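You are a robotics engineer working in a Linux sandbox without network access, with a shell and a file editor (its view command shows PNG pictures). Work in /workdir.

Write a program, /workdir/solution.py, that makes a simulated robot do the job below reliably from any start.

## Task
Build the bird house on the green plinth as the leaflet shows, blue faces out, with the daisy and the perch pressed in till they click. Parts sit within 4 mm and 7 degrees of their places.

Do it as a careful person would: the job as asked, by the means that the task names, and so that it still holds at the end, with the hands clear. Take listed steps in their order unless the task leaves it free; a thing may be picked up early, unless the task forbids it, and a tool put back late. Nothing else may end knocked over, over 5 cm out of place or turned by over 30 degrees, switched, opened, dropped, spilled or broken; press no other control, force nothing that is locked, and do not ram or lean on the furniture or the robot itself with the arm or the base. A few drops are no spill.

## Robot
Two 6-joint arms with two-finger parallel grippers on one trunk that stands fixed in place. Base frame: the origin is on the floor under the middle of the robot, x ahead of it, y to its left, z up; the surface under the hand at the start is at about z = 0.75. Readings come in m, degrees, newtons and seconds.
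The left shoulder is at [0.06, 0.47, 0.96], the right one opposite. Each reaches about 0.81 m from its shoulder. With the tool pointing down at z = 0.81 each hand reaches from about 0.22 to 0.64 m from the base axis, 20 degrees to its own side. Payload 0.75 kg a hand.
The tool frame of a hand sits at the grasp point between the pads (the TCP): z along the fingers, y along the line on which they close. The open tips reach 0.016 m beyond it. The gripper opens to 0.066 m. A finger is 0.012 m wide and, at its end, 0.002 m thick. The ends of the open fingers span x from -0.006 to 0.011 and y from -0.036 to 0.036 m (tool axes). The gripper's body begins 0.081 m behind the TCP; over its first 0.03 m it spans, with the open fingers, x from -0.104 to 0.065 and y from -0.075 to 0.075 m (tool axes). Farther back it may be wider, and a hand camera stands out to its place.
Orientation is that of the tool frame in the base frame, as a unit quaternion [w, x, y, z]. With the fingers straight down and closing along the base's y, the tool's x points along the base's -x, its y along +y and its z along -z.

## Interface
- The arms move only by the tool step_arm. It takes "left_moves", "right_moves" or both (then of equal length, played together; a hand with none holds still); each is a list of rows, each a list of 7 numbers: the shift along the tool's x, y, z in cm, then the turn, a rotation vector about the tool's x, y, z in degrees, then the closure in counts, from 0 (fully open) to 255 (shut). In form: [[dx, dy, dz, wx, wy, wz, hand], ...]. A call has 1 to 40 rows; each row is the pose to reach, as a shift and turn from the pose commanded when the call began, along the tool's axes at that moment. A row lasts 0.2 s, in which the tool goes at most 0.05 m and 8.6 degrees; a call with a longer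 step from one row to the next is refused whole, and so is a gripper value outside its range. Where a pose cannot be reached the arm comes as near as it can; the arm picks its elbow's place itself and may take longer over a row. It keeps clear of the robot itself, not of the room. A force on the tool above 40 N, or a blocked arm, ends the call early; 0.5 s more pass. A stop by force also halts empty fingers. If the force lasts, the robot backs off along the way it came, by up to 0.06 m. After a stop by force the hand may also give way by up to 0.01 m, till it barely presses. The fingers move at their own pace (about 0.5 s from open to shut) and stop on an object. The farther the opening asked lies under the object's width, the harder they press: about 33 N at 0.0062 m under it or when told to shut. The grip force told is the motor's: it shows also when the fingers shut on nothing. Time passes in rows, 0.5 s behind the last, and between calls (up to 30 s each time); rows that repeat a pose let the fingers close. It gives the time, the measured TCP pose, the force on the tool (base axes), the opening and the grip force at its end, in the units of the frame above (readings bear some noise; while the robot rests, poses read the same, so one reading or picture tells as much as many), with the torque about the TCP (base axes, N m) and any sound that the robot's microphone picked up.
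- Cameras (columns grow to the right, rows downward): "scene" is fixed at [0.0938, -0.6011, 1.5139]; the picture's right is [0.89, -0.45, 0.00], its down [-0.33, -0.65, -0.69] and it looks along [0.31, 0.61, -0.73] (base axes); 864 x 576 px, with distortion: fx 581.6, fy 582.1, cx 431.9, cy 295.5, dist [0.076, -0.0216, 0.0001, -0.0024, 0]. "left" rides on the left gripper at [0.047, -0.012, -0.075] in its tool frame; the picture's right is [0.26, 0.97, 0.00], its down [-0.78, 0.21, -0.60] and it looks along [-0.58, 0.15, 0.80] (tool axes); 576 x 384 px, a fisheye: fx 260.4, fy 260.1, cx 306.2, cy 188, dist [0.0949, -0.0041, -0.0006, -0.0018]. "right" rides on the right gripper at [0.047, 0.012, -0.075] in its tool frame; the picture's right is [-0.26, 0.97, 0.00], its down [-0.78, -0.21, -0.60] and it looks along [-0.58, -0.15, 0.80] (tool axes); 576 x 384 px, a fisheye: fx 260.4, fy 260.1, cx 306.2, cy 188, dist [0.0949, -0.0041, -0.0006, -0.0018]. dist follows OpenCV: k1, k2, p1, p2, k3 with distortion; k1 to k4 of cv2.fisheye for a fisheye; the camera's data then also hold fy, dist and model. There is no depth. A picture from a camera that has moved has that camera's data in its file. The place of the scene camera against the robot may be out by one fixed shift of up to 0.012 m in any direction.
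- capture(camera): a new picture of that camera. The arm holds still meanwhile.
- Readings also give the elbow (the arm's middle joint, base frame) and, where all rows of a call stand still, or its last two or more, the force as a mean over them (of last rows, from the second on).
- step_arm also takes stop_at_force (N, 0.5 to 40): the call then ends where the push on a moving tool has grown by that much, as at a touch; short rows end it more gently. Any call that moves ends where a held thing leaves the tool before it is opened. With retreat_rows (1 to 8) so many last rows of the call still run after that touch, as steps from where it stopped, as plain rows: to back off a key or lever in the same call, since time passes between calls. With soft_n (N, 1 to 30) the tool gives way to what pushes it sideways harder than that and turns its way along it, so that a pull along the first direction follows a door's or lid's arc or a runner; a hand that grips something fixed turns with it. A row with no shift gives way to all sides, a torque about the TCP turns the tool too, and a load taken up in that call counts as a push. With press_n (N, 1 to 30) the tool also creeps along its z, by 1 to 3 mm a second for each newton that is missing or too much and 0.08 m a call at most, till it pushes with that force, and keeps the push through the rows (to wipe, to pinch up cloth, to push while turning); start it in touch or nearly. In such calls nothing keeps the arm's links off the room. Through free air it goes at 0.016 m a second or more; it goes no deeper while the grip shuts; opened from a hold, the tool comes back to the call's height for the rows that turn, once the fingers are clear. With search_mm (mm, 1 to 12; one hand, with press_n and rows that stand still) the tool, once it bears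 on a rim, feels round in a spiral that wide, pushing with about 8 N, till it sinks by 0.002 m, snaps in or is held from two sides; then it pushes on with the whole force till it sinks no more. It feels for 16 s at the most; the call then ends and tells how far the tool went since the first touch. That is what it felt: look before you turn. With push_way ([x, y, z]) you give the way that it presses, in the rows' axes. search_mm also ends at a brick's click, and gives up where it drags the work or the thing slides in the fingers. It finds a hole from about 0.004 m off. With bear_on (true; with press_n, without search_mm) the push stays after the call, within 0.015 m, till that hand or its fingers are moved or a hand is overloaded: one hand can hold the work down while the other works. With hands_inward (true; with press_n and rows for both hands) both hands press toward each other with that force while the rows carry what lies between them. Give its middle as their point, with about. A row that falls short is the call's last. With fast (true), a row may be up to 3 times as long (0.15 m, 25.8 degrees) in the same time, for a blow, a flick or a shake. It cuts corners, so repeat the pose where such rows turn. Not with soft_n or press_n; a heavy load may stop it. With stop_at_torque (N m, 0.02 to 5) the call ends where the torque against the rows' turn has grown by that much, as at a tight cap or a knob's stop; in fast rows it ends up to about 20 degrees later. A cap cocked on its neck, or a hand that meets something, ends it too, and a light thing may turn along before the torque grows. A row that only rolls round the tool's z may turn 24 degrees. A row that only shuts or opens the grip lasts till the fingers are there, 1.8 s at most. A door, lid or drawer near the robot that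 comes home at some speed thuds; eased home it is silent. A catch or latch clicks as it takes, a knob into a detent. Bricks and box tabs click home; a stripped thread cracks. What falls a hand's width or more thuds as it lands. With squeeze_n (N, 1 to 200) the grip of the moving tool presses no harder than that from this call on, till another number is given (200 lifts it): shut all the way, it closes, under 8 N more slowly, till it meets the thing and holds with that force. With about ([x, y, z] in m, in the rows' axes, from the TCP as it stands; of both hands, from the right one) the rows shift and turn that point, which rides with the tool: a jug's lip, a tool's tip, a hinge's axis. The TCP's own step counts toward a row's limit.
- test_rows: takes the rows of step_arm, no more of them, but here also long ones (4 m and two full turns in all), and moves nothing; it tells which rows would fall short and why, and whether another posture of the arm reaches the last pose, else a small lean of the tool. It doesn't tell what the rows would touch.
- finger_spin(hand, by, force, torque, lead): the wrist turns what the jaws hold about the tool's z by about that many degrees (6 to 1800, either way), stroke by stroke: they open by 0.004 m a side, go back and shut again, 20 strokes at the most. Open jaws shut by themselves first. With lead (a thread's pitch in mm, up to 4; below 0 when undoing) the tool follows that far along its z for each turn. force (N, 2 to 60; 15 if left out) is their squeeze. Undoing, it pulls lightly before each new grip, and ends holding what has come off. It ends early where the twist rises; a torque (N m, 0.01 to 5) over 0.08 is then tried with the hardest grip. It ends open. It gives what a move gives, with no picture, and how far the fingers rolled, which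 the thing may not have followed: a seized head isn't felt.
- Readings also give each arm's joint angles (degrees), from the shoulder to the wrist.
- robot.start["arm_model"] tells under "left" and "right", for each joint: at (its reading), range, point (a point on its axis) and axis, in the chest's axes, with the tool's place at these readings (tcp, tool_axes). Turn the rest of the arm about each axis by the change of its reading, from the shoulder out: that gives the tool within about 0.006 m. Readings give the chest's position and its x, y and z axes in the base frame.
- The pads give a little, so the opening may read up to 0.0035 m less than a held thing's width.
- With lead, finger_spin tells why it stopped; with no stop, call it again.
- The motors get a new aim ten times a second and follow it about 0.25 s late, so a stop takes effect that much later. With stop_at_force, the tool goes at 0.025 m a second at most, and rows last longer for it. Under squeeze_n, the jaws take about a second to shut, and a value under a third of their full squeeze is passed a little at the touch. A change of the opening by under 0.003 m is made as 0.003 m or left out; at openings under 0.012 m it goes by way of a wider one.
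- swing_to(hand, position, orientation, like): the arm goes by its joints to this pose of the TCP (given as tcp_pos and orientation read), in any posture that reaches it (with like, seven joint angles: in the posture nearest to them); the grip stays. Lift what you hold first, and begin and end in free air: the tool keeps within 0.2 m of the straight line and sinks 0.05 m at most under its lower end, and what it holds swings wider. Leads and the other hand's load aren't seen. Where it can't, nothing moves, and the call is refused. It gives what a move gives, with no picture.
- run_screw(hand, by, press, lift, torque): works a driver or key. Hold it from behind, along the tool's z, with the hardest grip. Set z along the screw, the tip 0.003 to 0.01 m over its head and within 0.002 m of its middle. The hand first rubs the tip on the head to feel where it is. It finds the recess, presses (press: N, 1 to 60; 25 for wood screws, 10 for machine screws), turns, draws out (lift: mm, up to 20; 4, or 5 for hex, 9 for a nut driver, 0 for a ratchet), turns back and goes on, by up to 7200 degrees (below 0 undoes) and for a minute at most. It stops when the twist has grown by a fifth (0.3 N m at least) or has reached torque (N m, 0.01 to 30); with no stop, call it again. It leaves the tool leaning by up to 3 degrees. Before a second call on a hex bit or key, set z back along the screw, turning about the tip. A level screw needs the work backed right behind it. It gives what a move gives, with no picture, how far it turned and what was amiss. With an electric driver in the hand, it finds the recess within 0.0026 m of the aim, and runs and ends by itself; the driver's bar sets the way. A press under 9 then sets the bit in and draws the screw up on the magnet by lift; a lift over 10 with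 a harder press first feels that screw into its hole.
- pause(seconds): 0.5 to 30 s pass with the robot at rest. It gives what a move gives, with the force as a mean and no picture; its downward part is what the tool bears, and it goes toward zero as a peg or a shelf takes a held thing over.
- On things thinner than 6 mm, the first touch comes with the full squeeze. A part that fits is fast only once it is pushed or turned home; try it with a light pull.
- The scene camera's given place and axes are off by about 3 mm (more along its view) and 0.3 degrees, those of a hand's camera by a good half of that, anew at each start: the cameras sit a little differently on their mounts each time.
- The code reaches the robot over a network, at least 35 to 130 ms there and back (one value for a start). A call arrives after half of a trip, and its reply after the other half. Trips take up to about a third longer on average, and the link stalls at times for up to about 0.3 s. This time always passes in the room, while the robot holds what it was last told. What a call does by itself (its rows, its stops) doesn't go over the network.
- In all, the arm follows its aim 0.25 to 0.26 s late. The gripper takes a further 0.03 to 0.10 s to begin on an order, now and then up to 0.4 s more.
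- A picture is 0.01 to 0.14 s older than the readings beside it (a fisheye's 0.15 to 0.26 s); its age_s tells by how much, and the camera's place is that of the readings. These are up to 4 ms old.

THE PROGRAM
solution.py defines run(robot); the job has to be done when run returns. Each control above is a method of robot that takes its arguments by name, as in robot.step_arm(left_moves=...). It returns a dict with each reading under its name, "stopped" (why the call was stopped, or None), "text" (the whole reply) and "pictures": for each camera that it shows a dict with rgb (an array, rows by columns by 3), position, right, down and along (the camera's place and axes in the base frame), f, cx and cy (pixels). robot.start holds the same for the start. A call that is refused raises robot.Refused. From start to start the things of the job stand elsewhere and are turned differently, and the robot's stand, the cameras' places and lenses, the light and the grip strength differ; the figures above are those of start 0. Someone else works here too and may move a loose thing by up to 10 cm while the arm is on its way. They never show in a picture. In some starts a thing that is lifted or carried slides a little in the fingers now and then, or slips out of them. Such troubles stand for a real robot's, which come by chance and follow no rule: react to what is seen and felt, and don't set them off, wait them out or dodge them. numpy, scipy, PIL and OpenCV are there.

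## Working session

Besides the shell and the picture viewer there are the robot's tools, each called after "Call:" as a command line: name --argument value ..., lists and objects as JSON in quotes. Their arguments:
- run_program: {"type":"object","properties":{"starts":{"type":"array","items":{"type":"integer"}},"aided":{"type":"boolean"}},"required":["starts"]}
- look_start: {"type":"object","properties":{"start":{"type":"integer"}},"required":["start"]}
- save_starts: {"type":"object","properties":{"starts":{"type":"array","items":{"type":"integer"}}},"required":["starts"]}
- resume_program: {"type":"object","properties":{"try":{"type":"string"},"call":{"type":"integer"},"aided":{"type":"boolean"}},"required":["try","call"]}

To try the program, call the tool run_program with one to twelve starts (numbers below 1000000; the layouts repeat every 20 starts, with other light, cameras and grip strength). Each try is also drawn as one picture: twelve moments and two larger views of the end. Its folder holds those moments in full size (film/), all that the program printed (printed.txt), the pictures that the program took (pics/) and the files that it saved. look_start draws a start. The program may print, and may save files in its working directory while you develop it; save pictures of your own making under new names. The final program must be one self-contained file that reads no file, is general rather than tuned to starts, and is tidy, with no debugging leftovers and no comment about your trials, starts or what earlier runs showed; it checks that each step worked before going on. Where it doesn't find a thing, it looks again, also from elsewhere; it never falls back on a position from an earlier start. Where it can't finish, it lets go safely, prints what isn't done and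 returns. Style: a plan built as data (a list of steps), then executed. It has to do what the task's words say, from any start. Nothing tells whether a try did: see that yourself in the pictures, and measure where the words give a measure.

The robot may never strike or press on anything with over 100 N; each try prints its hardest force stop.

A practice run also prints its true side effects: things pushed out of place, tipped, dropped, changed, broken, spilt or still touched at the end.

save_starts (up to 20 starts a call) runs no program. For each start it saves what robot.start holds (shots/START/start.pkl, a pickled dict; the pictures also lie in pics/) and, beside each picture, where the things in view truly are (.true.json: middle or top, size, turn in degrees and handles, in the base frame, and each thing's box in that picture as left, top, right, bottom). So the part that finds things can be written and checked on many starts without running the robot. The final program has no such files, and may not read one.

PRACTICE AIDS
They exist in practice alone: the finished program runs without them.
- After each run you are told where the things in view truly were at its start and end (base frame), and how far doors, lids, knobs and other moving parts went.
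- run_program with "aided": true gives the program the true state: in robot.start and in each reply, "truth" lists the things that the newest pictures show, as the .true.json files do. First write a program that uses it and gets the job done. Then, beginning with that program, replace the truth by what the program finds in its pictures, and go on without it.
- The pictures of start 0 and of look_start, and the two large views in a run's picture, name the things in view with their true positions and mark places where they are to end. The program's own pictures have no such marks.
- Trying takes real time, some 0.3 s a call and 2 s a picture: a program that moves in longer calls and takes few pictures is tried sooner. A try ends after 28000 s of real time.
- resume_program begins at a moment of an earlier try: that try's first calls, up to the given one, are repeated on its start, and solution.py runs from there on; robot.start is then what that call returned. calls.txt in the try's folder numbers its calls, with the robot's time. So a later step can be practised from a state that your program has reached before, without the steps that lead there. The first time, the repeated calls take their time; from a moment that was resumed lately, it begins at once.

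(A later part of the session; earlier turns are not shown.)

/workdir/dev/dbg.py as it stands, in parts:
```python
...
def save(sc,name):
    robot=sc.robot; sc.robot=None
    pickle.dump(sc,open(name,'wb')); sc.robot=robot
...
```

Call:
run_program --starts '[170,164,174,160,172,177]' --aided false

```text
start 170: the program ran to its end; ended at 1428 s after 770 calls; force stops 0; side effects: none; picture: runs/056_start170/film.png
truly, at the start (base frame, m): bird house plinth middle [0.404, 0.037, 0.763], turned -85.0 degrees; grooved post middle [0.364, 0.295, 0.82], turned -84.0 degrees; grooved post middle [0.443, 0.304, 0.82], turned 6.0 degrees; grooved post middle [0.371, 0.231, 0.82], turned -84.0 degrees; grooved post middle [0.45, 0.24, 0.82], turned -174.0 degrees; side wall middle [0.318, 0.411, 0.81], turned -84.0 degrees; side wall middle [0.366, 0.416, 0.81], turned -84.0 degrees; drilled gable middle [0.417, 0.422, 0.841], turned -84.0 degrees; plain gable middle [0.462, 0.427, 0.841], turned -84.0 degrees; picket fence middle [0.42, -0.335, 0.792], turned -90.0 degrees; picket fence middle [0.473, -0.335, 0.792], turned -90.0 degrees; pitched roof middle [0.435, -0.175, 0.809], turned -90.0 degrees; daisy ring middle [0.319, -0.392, 0.765], turned 78.0 degrees; perch peg middle [0.387, -0.413, 0.758], turned -97.0 degrees; parts board middle [0.399, 0.34, 0.765], turned -84.0 degrees; parts board middle [0.415, -0.235, 0.761], turned -90.0 degrees
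truly, at the end (base frame, m): bird house plinth middle [0.363, 0.049, 0.763], turned -18.0 degrees; grooved post middle [0.4, 0.001, 0.813], turned 72.0 degrees; grooved post middle [0.43, 0.096, 0.813], turned 162.0 degrees; grooved post middle [0.335, 0.126, 0.813], turned -108.0 degrees; drilled gable middle [0.353, 0.015, 0.854], turned -17.0 degrees; plain gable middle [0.382, 0.111, 0.854], turned 163.0 degrees; picket fence middle [0.395, -0.035, 0.785], turned 162.0 degrees; picket fence middle [0.288, -0.002, 0.785], turned -18.0 degrees; pitched roof middle [0.368, 0.064, 0.908], turned -17.0 degrees; perch peg middle [0.346, -0.006, 0.801], turned -15.0 degrees; art brush middle [0.29, -0.54, 0.755], turned -90.0 degrees; gel swatch tile middle [0.39, -0.45, 0.751], turned -90.0 degrees; gel swatch tile middle [0.39, -0.54, 0.751], turned -90.0 degrees; parts board middle [0.399, 0.34, 0.765], turned -84.0 degrees; thirty second key middle [0.557, -0.509, 0.849], slid to -0.0 (shut 0.0, open 0.002); sixty second key middle [0.557, -0.539, 0.849], slid to -0.0 (shut 0.0, open 0.002)
truly, parts that move: thirty second key slides from 0 (shut) to 2 (open) mm: -0 at the start, -0 to -0 on the way, -0 at the end; sixty second key slides from 0 (shut) to 2 (open) mm: -0 at the start, -0 to -0 on the way, -0 at the end
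The bird house is built.

start 164: the program ran to its end; ended at 1645 s after 852 calls; force stops 0; side effects: none; picture: runs/056_start164/film.png
truly, at the start (base frame, m): bird house plinth middle [0.395, -0.1, 0.763], turned -90.0 degrees; grooved post middle [0.284, 0.142, 0.82], turned -92.0 degrees; grooved post middle [0.364, 0.139, 0.82], turned -2.0 degrees; grooved post middle [0.282, 0.077, 0.82], turned -92.0 degrees; grooved post middle [0.362, 0.074, 0.82], turned 178.0 degrees; side wall middle [0.255, 0.263, 0.81], turned -92.0 degrees; side wall middle [0.303, 0.261, 0.81], turned -92.0 degrees; drilled gable middle [0.355, 0.259, 0.841], turned -92.0 degrees; plain gable middle [0.401, 0.258, 0.841], turned -92.0 degrees; picket fence middle [0.373, -0.479, 0.792], turned -92.0 degrees; picket fence middle [0.426, -0.481, 0.792], turned -92.0 degrees; pitched roof middle [0.394, -0.319, 0.809], turned -92.0 degrees; daisy ring middle [0.302, -0.428, 0.767], turned -92.0 degrees; perch peg middle [0.471, -0.546, 0.758], turned -51.0 degrees; parts board middle [0.372, -0.379, 0.761], turned -92.0 degrees; parts board middle [0.325, 0.18, 0.765], turned -92.0 degrees
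truly, at the end (base frame, m): bird house plinth middle [0.367, -0.098, 0.763], turned -26.0 degrees; grooved post middle [0.307, -0.107, 0.813], turned -25.0 degrees; grooved post middle [0.397, -0.151, 0.813], turned 63.0 degrees; grooved post middle [0.352, -0.017, 0.813], turned -116.0 degrees; grooved post middle [0.441, -0.061, 0.813], turned 153.0 degrees; side wall middle [0.33, -0.061, 0.823], turned -116.0 degrees; drilled gable middle [0.352, -0.129, 0.854], turned -26.0 degrees; plain gable middle [0.397, -0.039, 0.854], turned 153.0 degrees; picket fence middle [0.386, -0.186, 0.785], turned 154.0 degrees; picket fence middle [0.286, -0.136, 0.785], turned -26.0 degrees; pitched roof middle [0.374, -0.084, 0.909], turned -26.0 degrees; daisy ring middle [0.349, -0.135, 0.847], turned 153.0 degrees; perch peg middle [0.343, -0.149, 0.802], turned 155.0 degrees; parts board middle [0.371, -0.379, 0.761], turned -92.0 degrees; gel swatch tile middle [0.34, -0.6, 0.751], turned -90.0 degrees; thirty second key middle [0.507, -0.659, 0.849], slid to -0.0 (shut 0.0, open 0.002)
truly, parts that move: thirty second key slides from 0 (shut) to 2 (open) mm: -0 at the start, -0 to -0 on the way, -0 at the end; sixty second key slides from 0 (shut) to 2 (open) mm: -0 at the start, -0 to -0 on the way, -0 at the end; glue nozzle turns from 0 (shut) to 120 (open) degrees: 120 at the start, 120 to 120 on the way, 120 at the end
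The bird house is built.

start 174: the program ran to its end; ended at 1603 s after 848 calls; force stops 0; side effects: none; picture: runs/056_start174/film.png
truly, at the start (base frame, m): bird house plinth middle [0.392, -0.037, 0.763], turned -95.0 degrees; grooved post middle [0.299, 0.205, 0.82], turned -84.0 degrees; grooved post middle [0.379, 0.213, 0.82], turned 6.0 degrees; grooved post middle [0.305, 0.141, 0.82], turned -84.0 degrees; grooved post middle [0.385, 0.148, 0.82], turned -174.0 degrees; side wall middle [0.255, 0.322, 0.81], turned -84.0 degrees; side wall middle [0.303, 0.326, 0.81], turned -84.0 degrees; drilled gable middle [0.355, 0.331, 0.841], turned -84.0 degrees; plain gable middle [0.4, 0.336, 0.841], turned -84.0 degrees; picket fence middle [0.37, -0.423, 0.792], turned -90.0 degrees; picket fence middle [0.423, -0.422, 0.792], turned -90.0 degrees; pitched roof middle [0.385, -0.263, 0.809], turned -90.0 degrees; daisy ring middle [0.268, -0.323, 0.767], turned -4.0 degrees; perch peg middle [0.282, -0.417, 0.767], turned 83.0 degrees; parts board middle [0.365, -0.323, 0.761], turned -90.0 degrees; leaflet middle [0.606, -0.284, 0.883], turned -90.0 degrees
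truly, at the end (base frame, m): bird house plinth middle [0.368, -0.03, 0.763], turned -23.0 degrees; grooved post middle [0.439, 0.011, 0.813], turned 158.0 degrees; grooved post middle [0.401, -0.081, 0.814], turned 67.0 degrees; grooved post middle [0.347, 0.05, 0.813], turned -113.0 degrees; grooved post middle [0.309, -0.043, 0.813], turned -21.0 degrees; drilled gable middle [0.355, -0.062, 0.854], turned -23.0 degrees; plain gable middle [0.393, 0.031, 0.854], turned 158.0 degrees; picket fence middle [0.393, -0.117, 0.785], turned 157.0 degrees; picket fence middle [0.289, -0.073, 0.785], turned -23.0 degrees; pitched roof middle [0.374, -0.016, 0.909], turned -22.0 degrees; daisy ring middle [0.353, -0.068, 0.847], turned 158.0 degrees; perch peg middle [0.347, -0.083, 0.802], turned -23.0 degrees; gel swatch tile middle [0.34, -0.55, 0.751], turned -90.0 degrees; thirty second key middle [0.507, -0.609, 0.849], slid to -0.0 (shut 0.0, open 0.002); parts board middle [0.365, -0.323, 0.761], turned -90.0 degrees; gel swatch tile middle [0.34, -0.64, 0.751], turned -90.0 degrees
truly, parts that move: thirty second key slides from 0 (shut) to 2 (open) mm: -0 at the start, -0 to -0 on the way, -0 at the end; sixty second key slides from 0 (shut) to 2 (open) mm: -0 at the start, -0 to -0 on the way, -0 at the end
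The bird house is built.

start 160: the program ran to its end; ended at 1528 s after 797 calls; force stops 0; side effects: none; picture: runs/056_start160/film.png
truly, at the start (base frame, m): bird house plinth middle [0.429, 0.044, 0.763], turned -77.0 degrees; grooved post middle [0.388, 0.292, 0.82], turned -84.0 degrees; grooved post middle [0.467, 0.3, 0.82], turned 6.0 degrees; grooved post middle [0.394, 0.227, 0.82], turned -84.0 degrees; grooved post middle [0.474, 0.236, 0.82], turned -174.0 degrees; side wall middle [0.343, 0.408, 0.81], turned -84.0 degrees; side wall middle [0.391, 0.413, 0.81], turned -84.0 degrees; drilled gable middle [0.442, 0.418, 0.841], turned -84.0 degrees; plain gable middle [0.487, 0.423, 0.841], turned -84.0 degrees; picket fence middle [0.438, -0.333, 0.792], turned -90.0 degrees; picket fence middle [0.491, -0.333, 0.792], turned -90.0 degrees; pitched roof middle [0.452, -0.173, 0.809], turned -90.0 degrees; daisy ring middle [0.364, -0.285, 0.767], turned -90.0 degrees; perch peg middle [0.351, -0.373, 0.767], turned 79.0 degrees; parts board middle [0.423, 0.336, 0.765], turned -84.0 degrees; parts board middle [0.432, -0.233, 0.761], turned -90.0 degrees
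truly, at the end (base frame, m): bird house plinth middle [0.368, 0.042, 0.763], turned -19.0 degrees; grooved post middle [0.436, 0.088, 0.813], turned 162.0 degrees; grooved post middle [0.309, 0.024, 0.813], turned -19.0 degrees; grooved post middle [0.342, 0.119, 0.813], turned -109.0 degrees; grooved post middle [0.404, -0.007, 0.813], turned 71.0 degrees; drilled gable middle [0.357, 0.008, 0.854], turned -18.0 degrees; plain gable middle [0.389, 0.104, 0.854], turned 161.0 degrees; picket fence middle [0.398, -0.044, 0.785], turned 161.0 degrees; picket fence middle [0.292, -0.008, 0.785], turned -19.0 degrees; pitched roof middle [0.373, 0.056, 0.908], turned -19.0 degrees; daisy ring middle [0.355, 0.002, 0.847], turned 161.0 degrees; perch peg middle [0.35, -0.013, 0.802], turned -25.0 degrees; art brush middle [0.29, -0.54, 0.755], turned -90.0 degrees; gel swatch tile middle [0.39, -0.45, 0.751], turned -90.0 degrees; gel swatch tile middle [0.39, -0.54, 0.751], turned -90.0 degrees; thirty second key middle [0.557, -0.509, 0.849], slid to -0.0 (shut 0.0, open 0.002)
truly, parts that move: thirty second key slides from 0 (shut) to 2 (open) mm: -0 at the start, -0 to -0 on the way, -0 at the end; sixty second key slides from 0 (shut) to 2 (open) mm: -0 at the start, -0 to -0 on the way, -0 at the end
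The bird house is built.

start 172: the program ran to its end; ended at 1477 s after 814 calls; force stops 0; side effects: none; picture: runs/056_start172/film.png
truly, at the start (base frame, m): bird house plinth middle [0.437, 0.018, 0.763], turned -92.0 degrees; grooved post middle [0.349, 0.255, 0.82], turned -86.0 degrees; grooved post middle [0.429, 0.26, 0.82], turned 4.0 degrees; grooved post middle [0.354, 0.19, 0.82], turned -86.0 degrees; grooved post middle [0.433, 0.196, 0.82], turned -176.0 degrees; side wall middle [0.308, 0.372, 0.81], turned -86.0 degrees; side wall middle [0.356, 0.375, 0.81], turned -86.0 degrees; drilled gable middle [0.408, 0.379, 0.841], turned -86.0 degrees; plain gable middle [0.453, 0.382, 0.841], turned -86.0 degrees; picket fence middle [0.396, -0.371, 0.792], turned -96.0 degrees; picket fence middle [0.449, -0.377, 0.792], turned -96.0 degrees; pitched roof middle [0.429, -0.214, 0.809], turned -96.0 degrees; daisy ring middle [0.329, -0.315, 0.767], turned -96.0 degrees; perch peg middle [0.359, -0.401, 0.767], turned -39.0 degrees; parts board middle [0.402, -0.271, 0.761], turned -96.0 degrees; parts board middle [0.386, 0.297, 0.765], turned -86.0 degrees
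truly, at the end (base frame, m): bird house plinth middle [0.371, 0.021, 0.763], turned -18.0 degrees; grooved post middle [0.439, 0.068, 0.813], turned 162.0 degrees; grooved post middle [0.313, 0.003, 0.813], turned -18.0 degrees; grooved post middle [0.344, 0.099, 0.813], turned -108.0 degrees; grooved post middle [0.408, -0.028, 0.813], turned 72.0 degrees; side wall middle [0.328, 0.052, 0.823], turned -108.0 degrees; drilled gable middle [0.361, -0.013, 0.854], turned -18.0 degrees; plain gable middle [0.393, 0.083, 0.854], turned 162.0 degrees; picket fence middle [0.403, -0.064, 0.785], turned 162.0 degrees; picket fence middle [0.296, -0.029, 0.785], turned -18.0 degrees; pitched roof middle [0.377, 0.036, 0.908], turned -18.0 degrees; daisy ring middle [0.359, -0.019, 0.847], turned 162.0 degrees; perch peg middle [0.354, -0.034, 0.802], turned -18.0 degrees; gel swatch tile middle [0.39, -0.5, 0.751], turned -90.0 degrees; art brush middle [0.29, -0.59, 0.755], turned -90.0 degrees; gel swatch tile middle [0.39, -0.59, 0.751], turned -90.0 degrees
truly, parts that move: thirty second key slides from 0 (shut) to 2 (open) mm: -0 at the start, -0 to -0 on the way, -0 at the end; sixty second key slides from 0 (shut) to 2 (open) mm: -0 at the start, -0 to -0 on the way, -0 at the end
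The bird house is built.

start 177: the program ran to its end; ended at 1612 s after 861 calls; force stops 0; side effects: none; picture: runs/056_start177/film.png
truly, at the start (base frame, m): bird house plinth middle [0.316, -0.023, 0.763], turned -91.0 degrees; grooved post middle [0.301, 0.252, 0.82], turned -93.0 degrees; grooved post middle [0.38, 0.248, 0.82], turned -3.0 degrees; grooved post middle [0.297, 0.188, 0.82], turned -93.0 degrees; grooved post middle [0.377, 0.183, 0.82], turned 177.0 degrees; side wall middle [0.274, 0.374, 0.81], turned -93.0 degrees; side wall middle [0.322, 0.372, 0.81], turned -93.0 degrees; drilled gable middle [0.374, 0.369, 0.841], turned -93.0 degrees; plain gable middle [0.42, 0.367, 0.841], turned -93.0 degrees; picket fence middle [0.37, -0.385, 0.792], turned -90.0 degrees; picket fence middle [0.423, -0.385, 0.792], turned -90.0 degrees; pitched roof middle [0.385, -0.225, 0.809], turned -90.0 degrees; daisy ring middle [0.297, -0.337, 0.767], turned -90.0 degrees; perch peg middle [0.45, -0.393, 0.767], turned 175.0 degrees; parts board middle [0.365, -0.285, 0.761], turned -90.0 degrees; leaflet middle [0.589, -0.15, 0.883], turned -90.0 degrees
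truly, at the end (base frame, m): bird house plinth middle [0.349, 0.009, 0.763], turned -19.0 degrees; grooved post middle [0.385, -0.041, 0.813], turned 71.0 degrees; grooved post middle [0.418, 0.054, 0.813], turned 161.0 degrees; grooved post middle [0.291, -0.008, 0.813], turned -18.0 degrees; grooved post middle [0.324, 0.087, 0.813], turned -109.0 degrees; side wall middle [0.307, 0.041, 0.823], turned -109.0 degrees; drilled gable middle [0.338, -0.025, 0.854], turned -20.0 degrees; plain gable middle [0.37, 0.07, 0.854], turned 161.0 degrees; picket fence middle [0.379, -0.077, 0.785], turned 161.0 degrees; picket fence middle [0.273, -0.04, 0.785], turned -19.0 degrees; pitched roof middle [0.354, 0.023, 0.909], turned -19.0 degrees; perch peg middle [0.33, -0.046, 0.802], turned 163.0 degrees; gel swatch tile middle [0.34, -0.5, 0.751], turned -90.0 degrees; thirty second key middle [0.507, -0.559, 0.849], slid to -0.0 (shut 0.0, open 0.002); gel swatch tile middle [0.34, -0.59, 0.751], turned -90.0 degrees; sixty second key middle [0.507, -0.589, 0.849], slid to -0.0 (shut 0.0, open 0.002)
truly, parts that move: thirty second key slides from 0 (shut) to 2 (open) mm: -0 at the start, -0 to -0 on the way, -0 at the end; sixty second key slides from 0 (shut) to 2 (open) mm: -0 at the start, -0 to -0 on the way, -0 at the end
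The bird house is built.
```

```bash
cd /workdir; cp solution.py tmp/final_056.py; for s in 170 164 174 160 172 177; do echo "== $s"; cat runs/056_start$s/printed.txt | head -30; done; ls runs/056_start170 runs/056_start170/film
```

```text
== 170
The bird house is built.
== 164
The bird house is built.
== 174
The bird house is built.
== 160
The bird house is built.
== 172
The bird house is built.
== 177
The bird house is built.
runs/056_start170:
calls.txt
film
film.png
pics
printed.txt
solution.py

runs/056_start170/film:
00_0s.png
01_38s.png
02_77s.png
03_159s.png
04_250s.png
05_342s.png
06_474s.png
07_652s.png
08_893s.png
09_1044s.png
10_1222s.png
11_1428s.png
```

View /workdir/runs/056_start170/film.png

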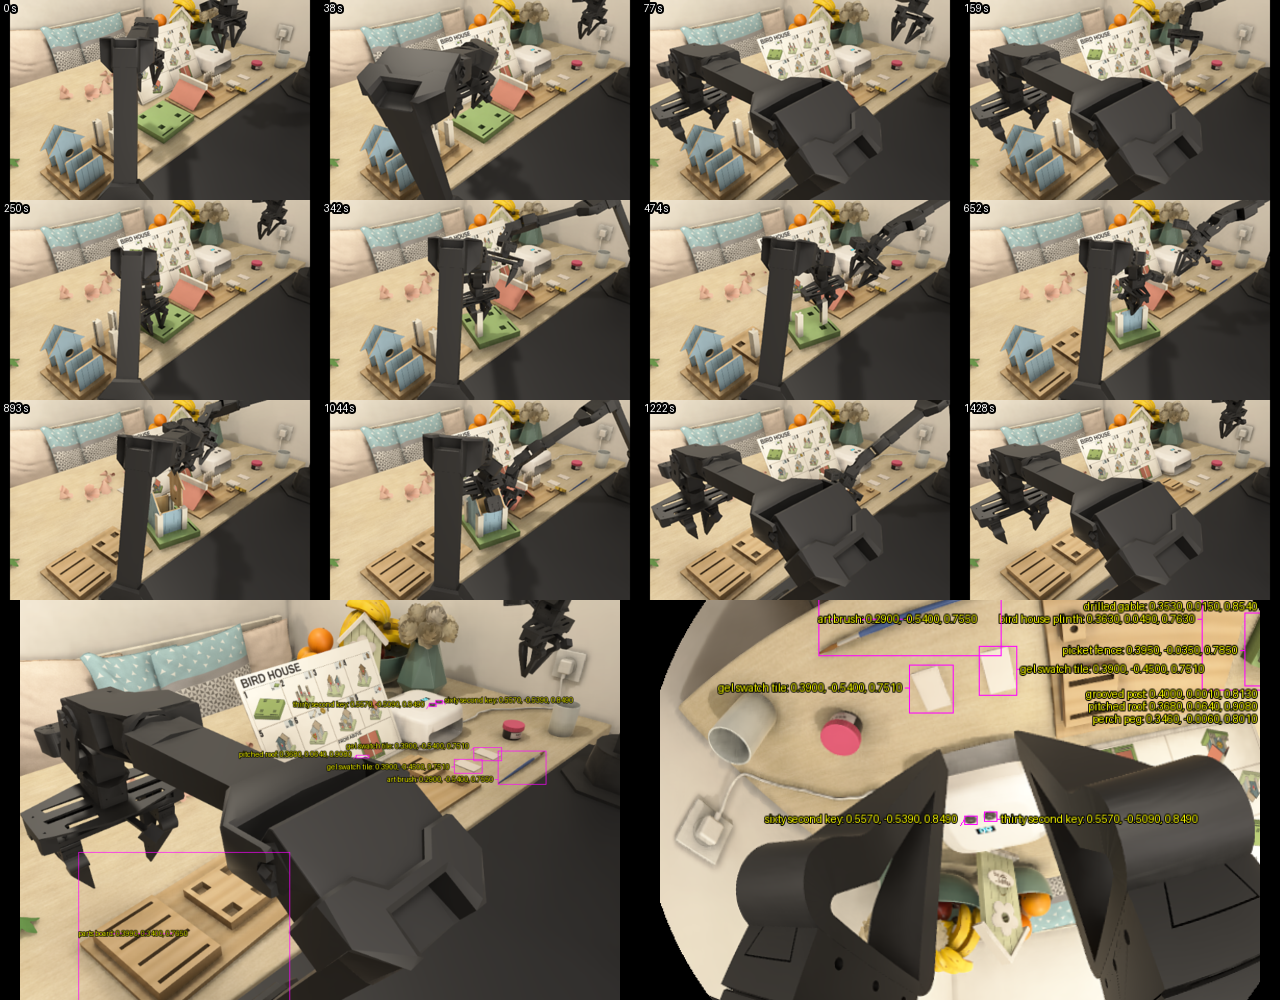

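```bash
cd /workdir && cat > tmp/ends.py <<'E'
import sys, glob, os, json
import numpy as np
from PIL import Image, ImageDraw
runs = sys.argv[1:]
rows=[]
for r in runs:
    fs = sorted(glob.glob(f'runs/{r}/pics/*.png')+glob.glob(f'runs/{r}/pics/*.jpg'), key=lambda f:int(os.path.basename(f).split('_')[0]))
    hand=[f for f in fs if 'scene' not in f][-3:]
    sc=[f for f in fs if 'scene' in f][-1:]
    ims=[]
    for f in hand+sc:
        im=Image.open(f).convert('RGB').resize((480,320))
        ImageDraw.Draw(im).text((4,4), r+' '+os.path.basename(f), fill=(255,0,0))
        ims.append(np.array(im))
    rows.append(np.hstack(ims))
Image.fromarray(np.vstack(rows)).save('tmp/a.jpg', quality=88)
E
python tmp/ends.py 056_start170 056_start177 056_start164; ls runs/056_start170/pics | tail -12; tail -8 runs/056_start170/calls.txt | cut -c1-200
```

```text
811_left.json
811_left.png
812_right.json
812_right.png
816_left.json
816_left.png
817_right.json
817_right.png
822_left.json
822_left.png
823_right.json
823_right.png
763 1414.0 s step_arm
764 1416.2 s step_arm
765 1417.8 s pause
766 1417.9 s capture
767 1418.0 s capture
768 1422.2 s step_arm
769 1425.2 s step_arm
770 1428.0 s step_arm
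```

View /workdir/tmp/a.jpg

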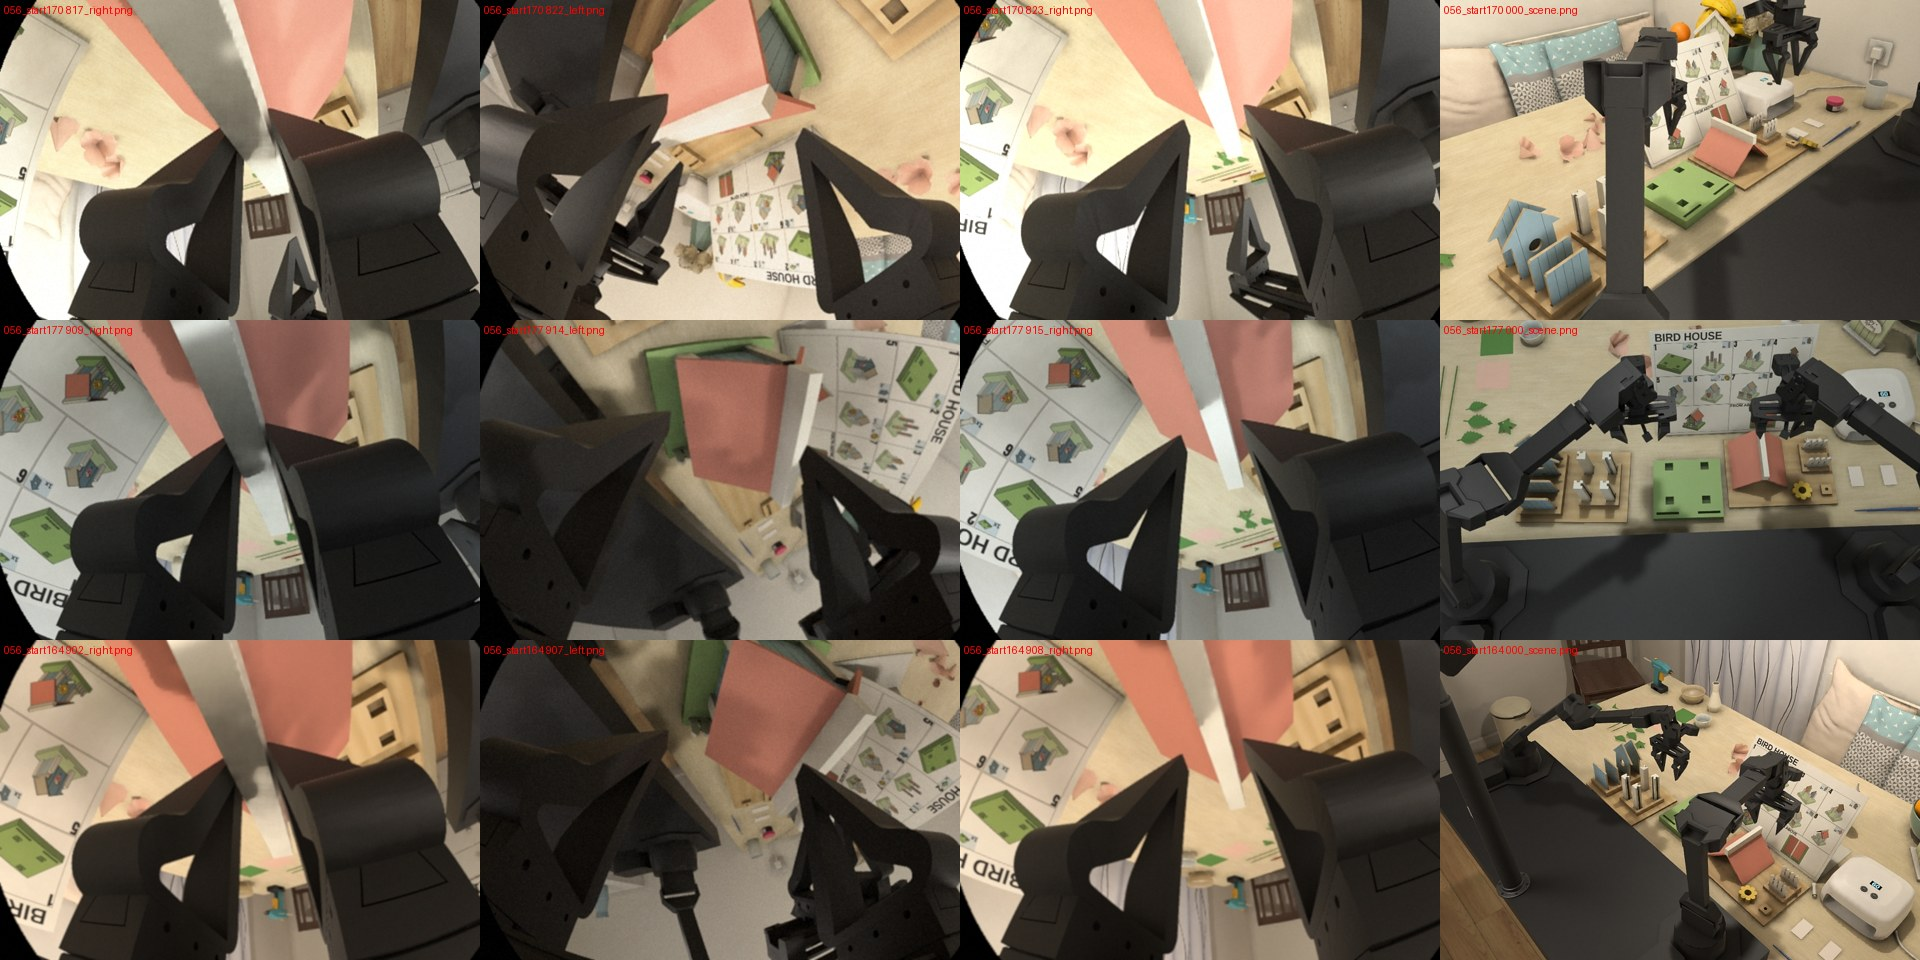

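```bash
cd /workdir && cat > tmp/front.py <<'E'
import sys, glob, os, json
import numpy as np
from PIL import Image, ImageDraw
rows=[]
for r in sys.argv[1:]:
    fs = sorted(glob.glob(f'runs/{r}/pics/*.png'), key=lambda f:int(os.path.basename(f).split('_')[0]))
    fs=[f for f in fs if 'scene' not in f][-70:]
    sc=[]
    for f in fs:
        a=np.array(Image.open(f).convert('RGB')).astype(float)
        y=((a[...,0]>1.6*a[...,2]+40)&(a[...,1]>0.68*a[...,0])&(a[...,2]<0.38*a[...,1])).sum()
        sc.append(y)
    idx=[i for i in range(len(fs)) if sc[i]>150][-40:]
    pick=sorted(set([idx[-1], idx[-4], idx[-8], idx[-14]])) if len(idx)>14 else list(range(len(fs)))[-30::8]
    ims=[]
    for i in pick[:4]:
        im=Image.open(fs[i]).convert('RGB').resize((480,320))
        ImageDraw.Draw(im).text((4,4), r+' '+os.path.basename(fs[i]), fill=(255,0,0))
        ims.append(np.array(im))
    while len(ims)<4: ims.append(ims[-1]*0)
    rows.append(np.hstack(ims))
Image.fromarray(np.vstack(rows)).save('tmp/a.jpg', quality=88)
E
python tmp/front.py 056_start170 056_start177
```

```text
(no output)
```

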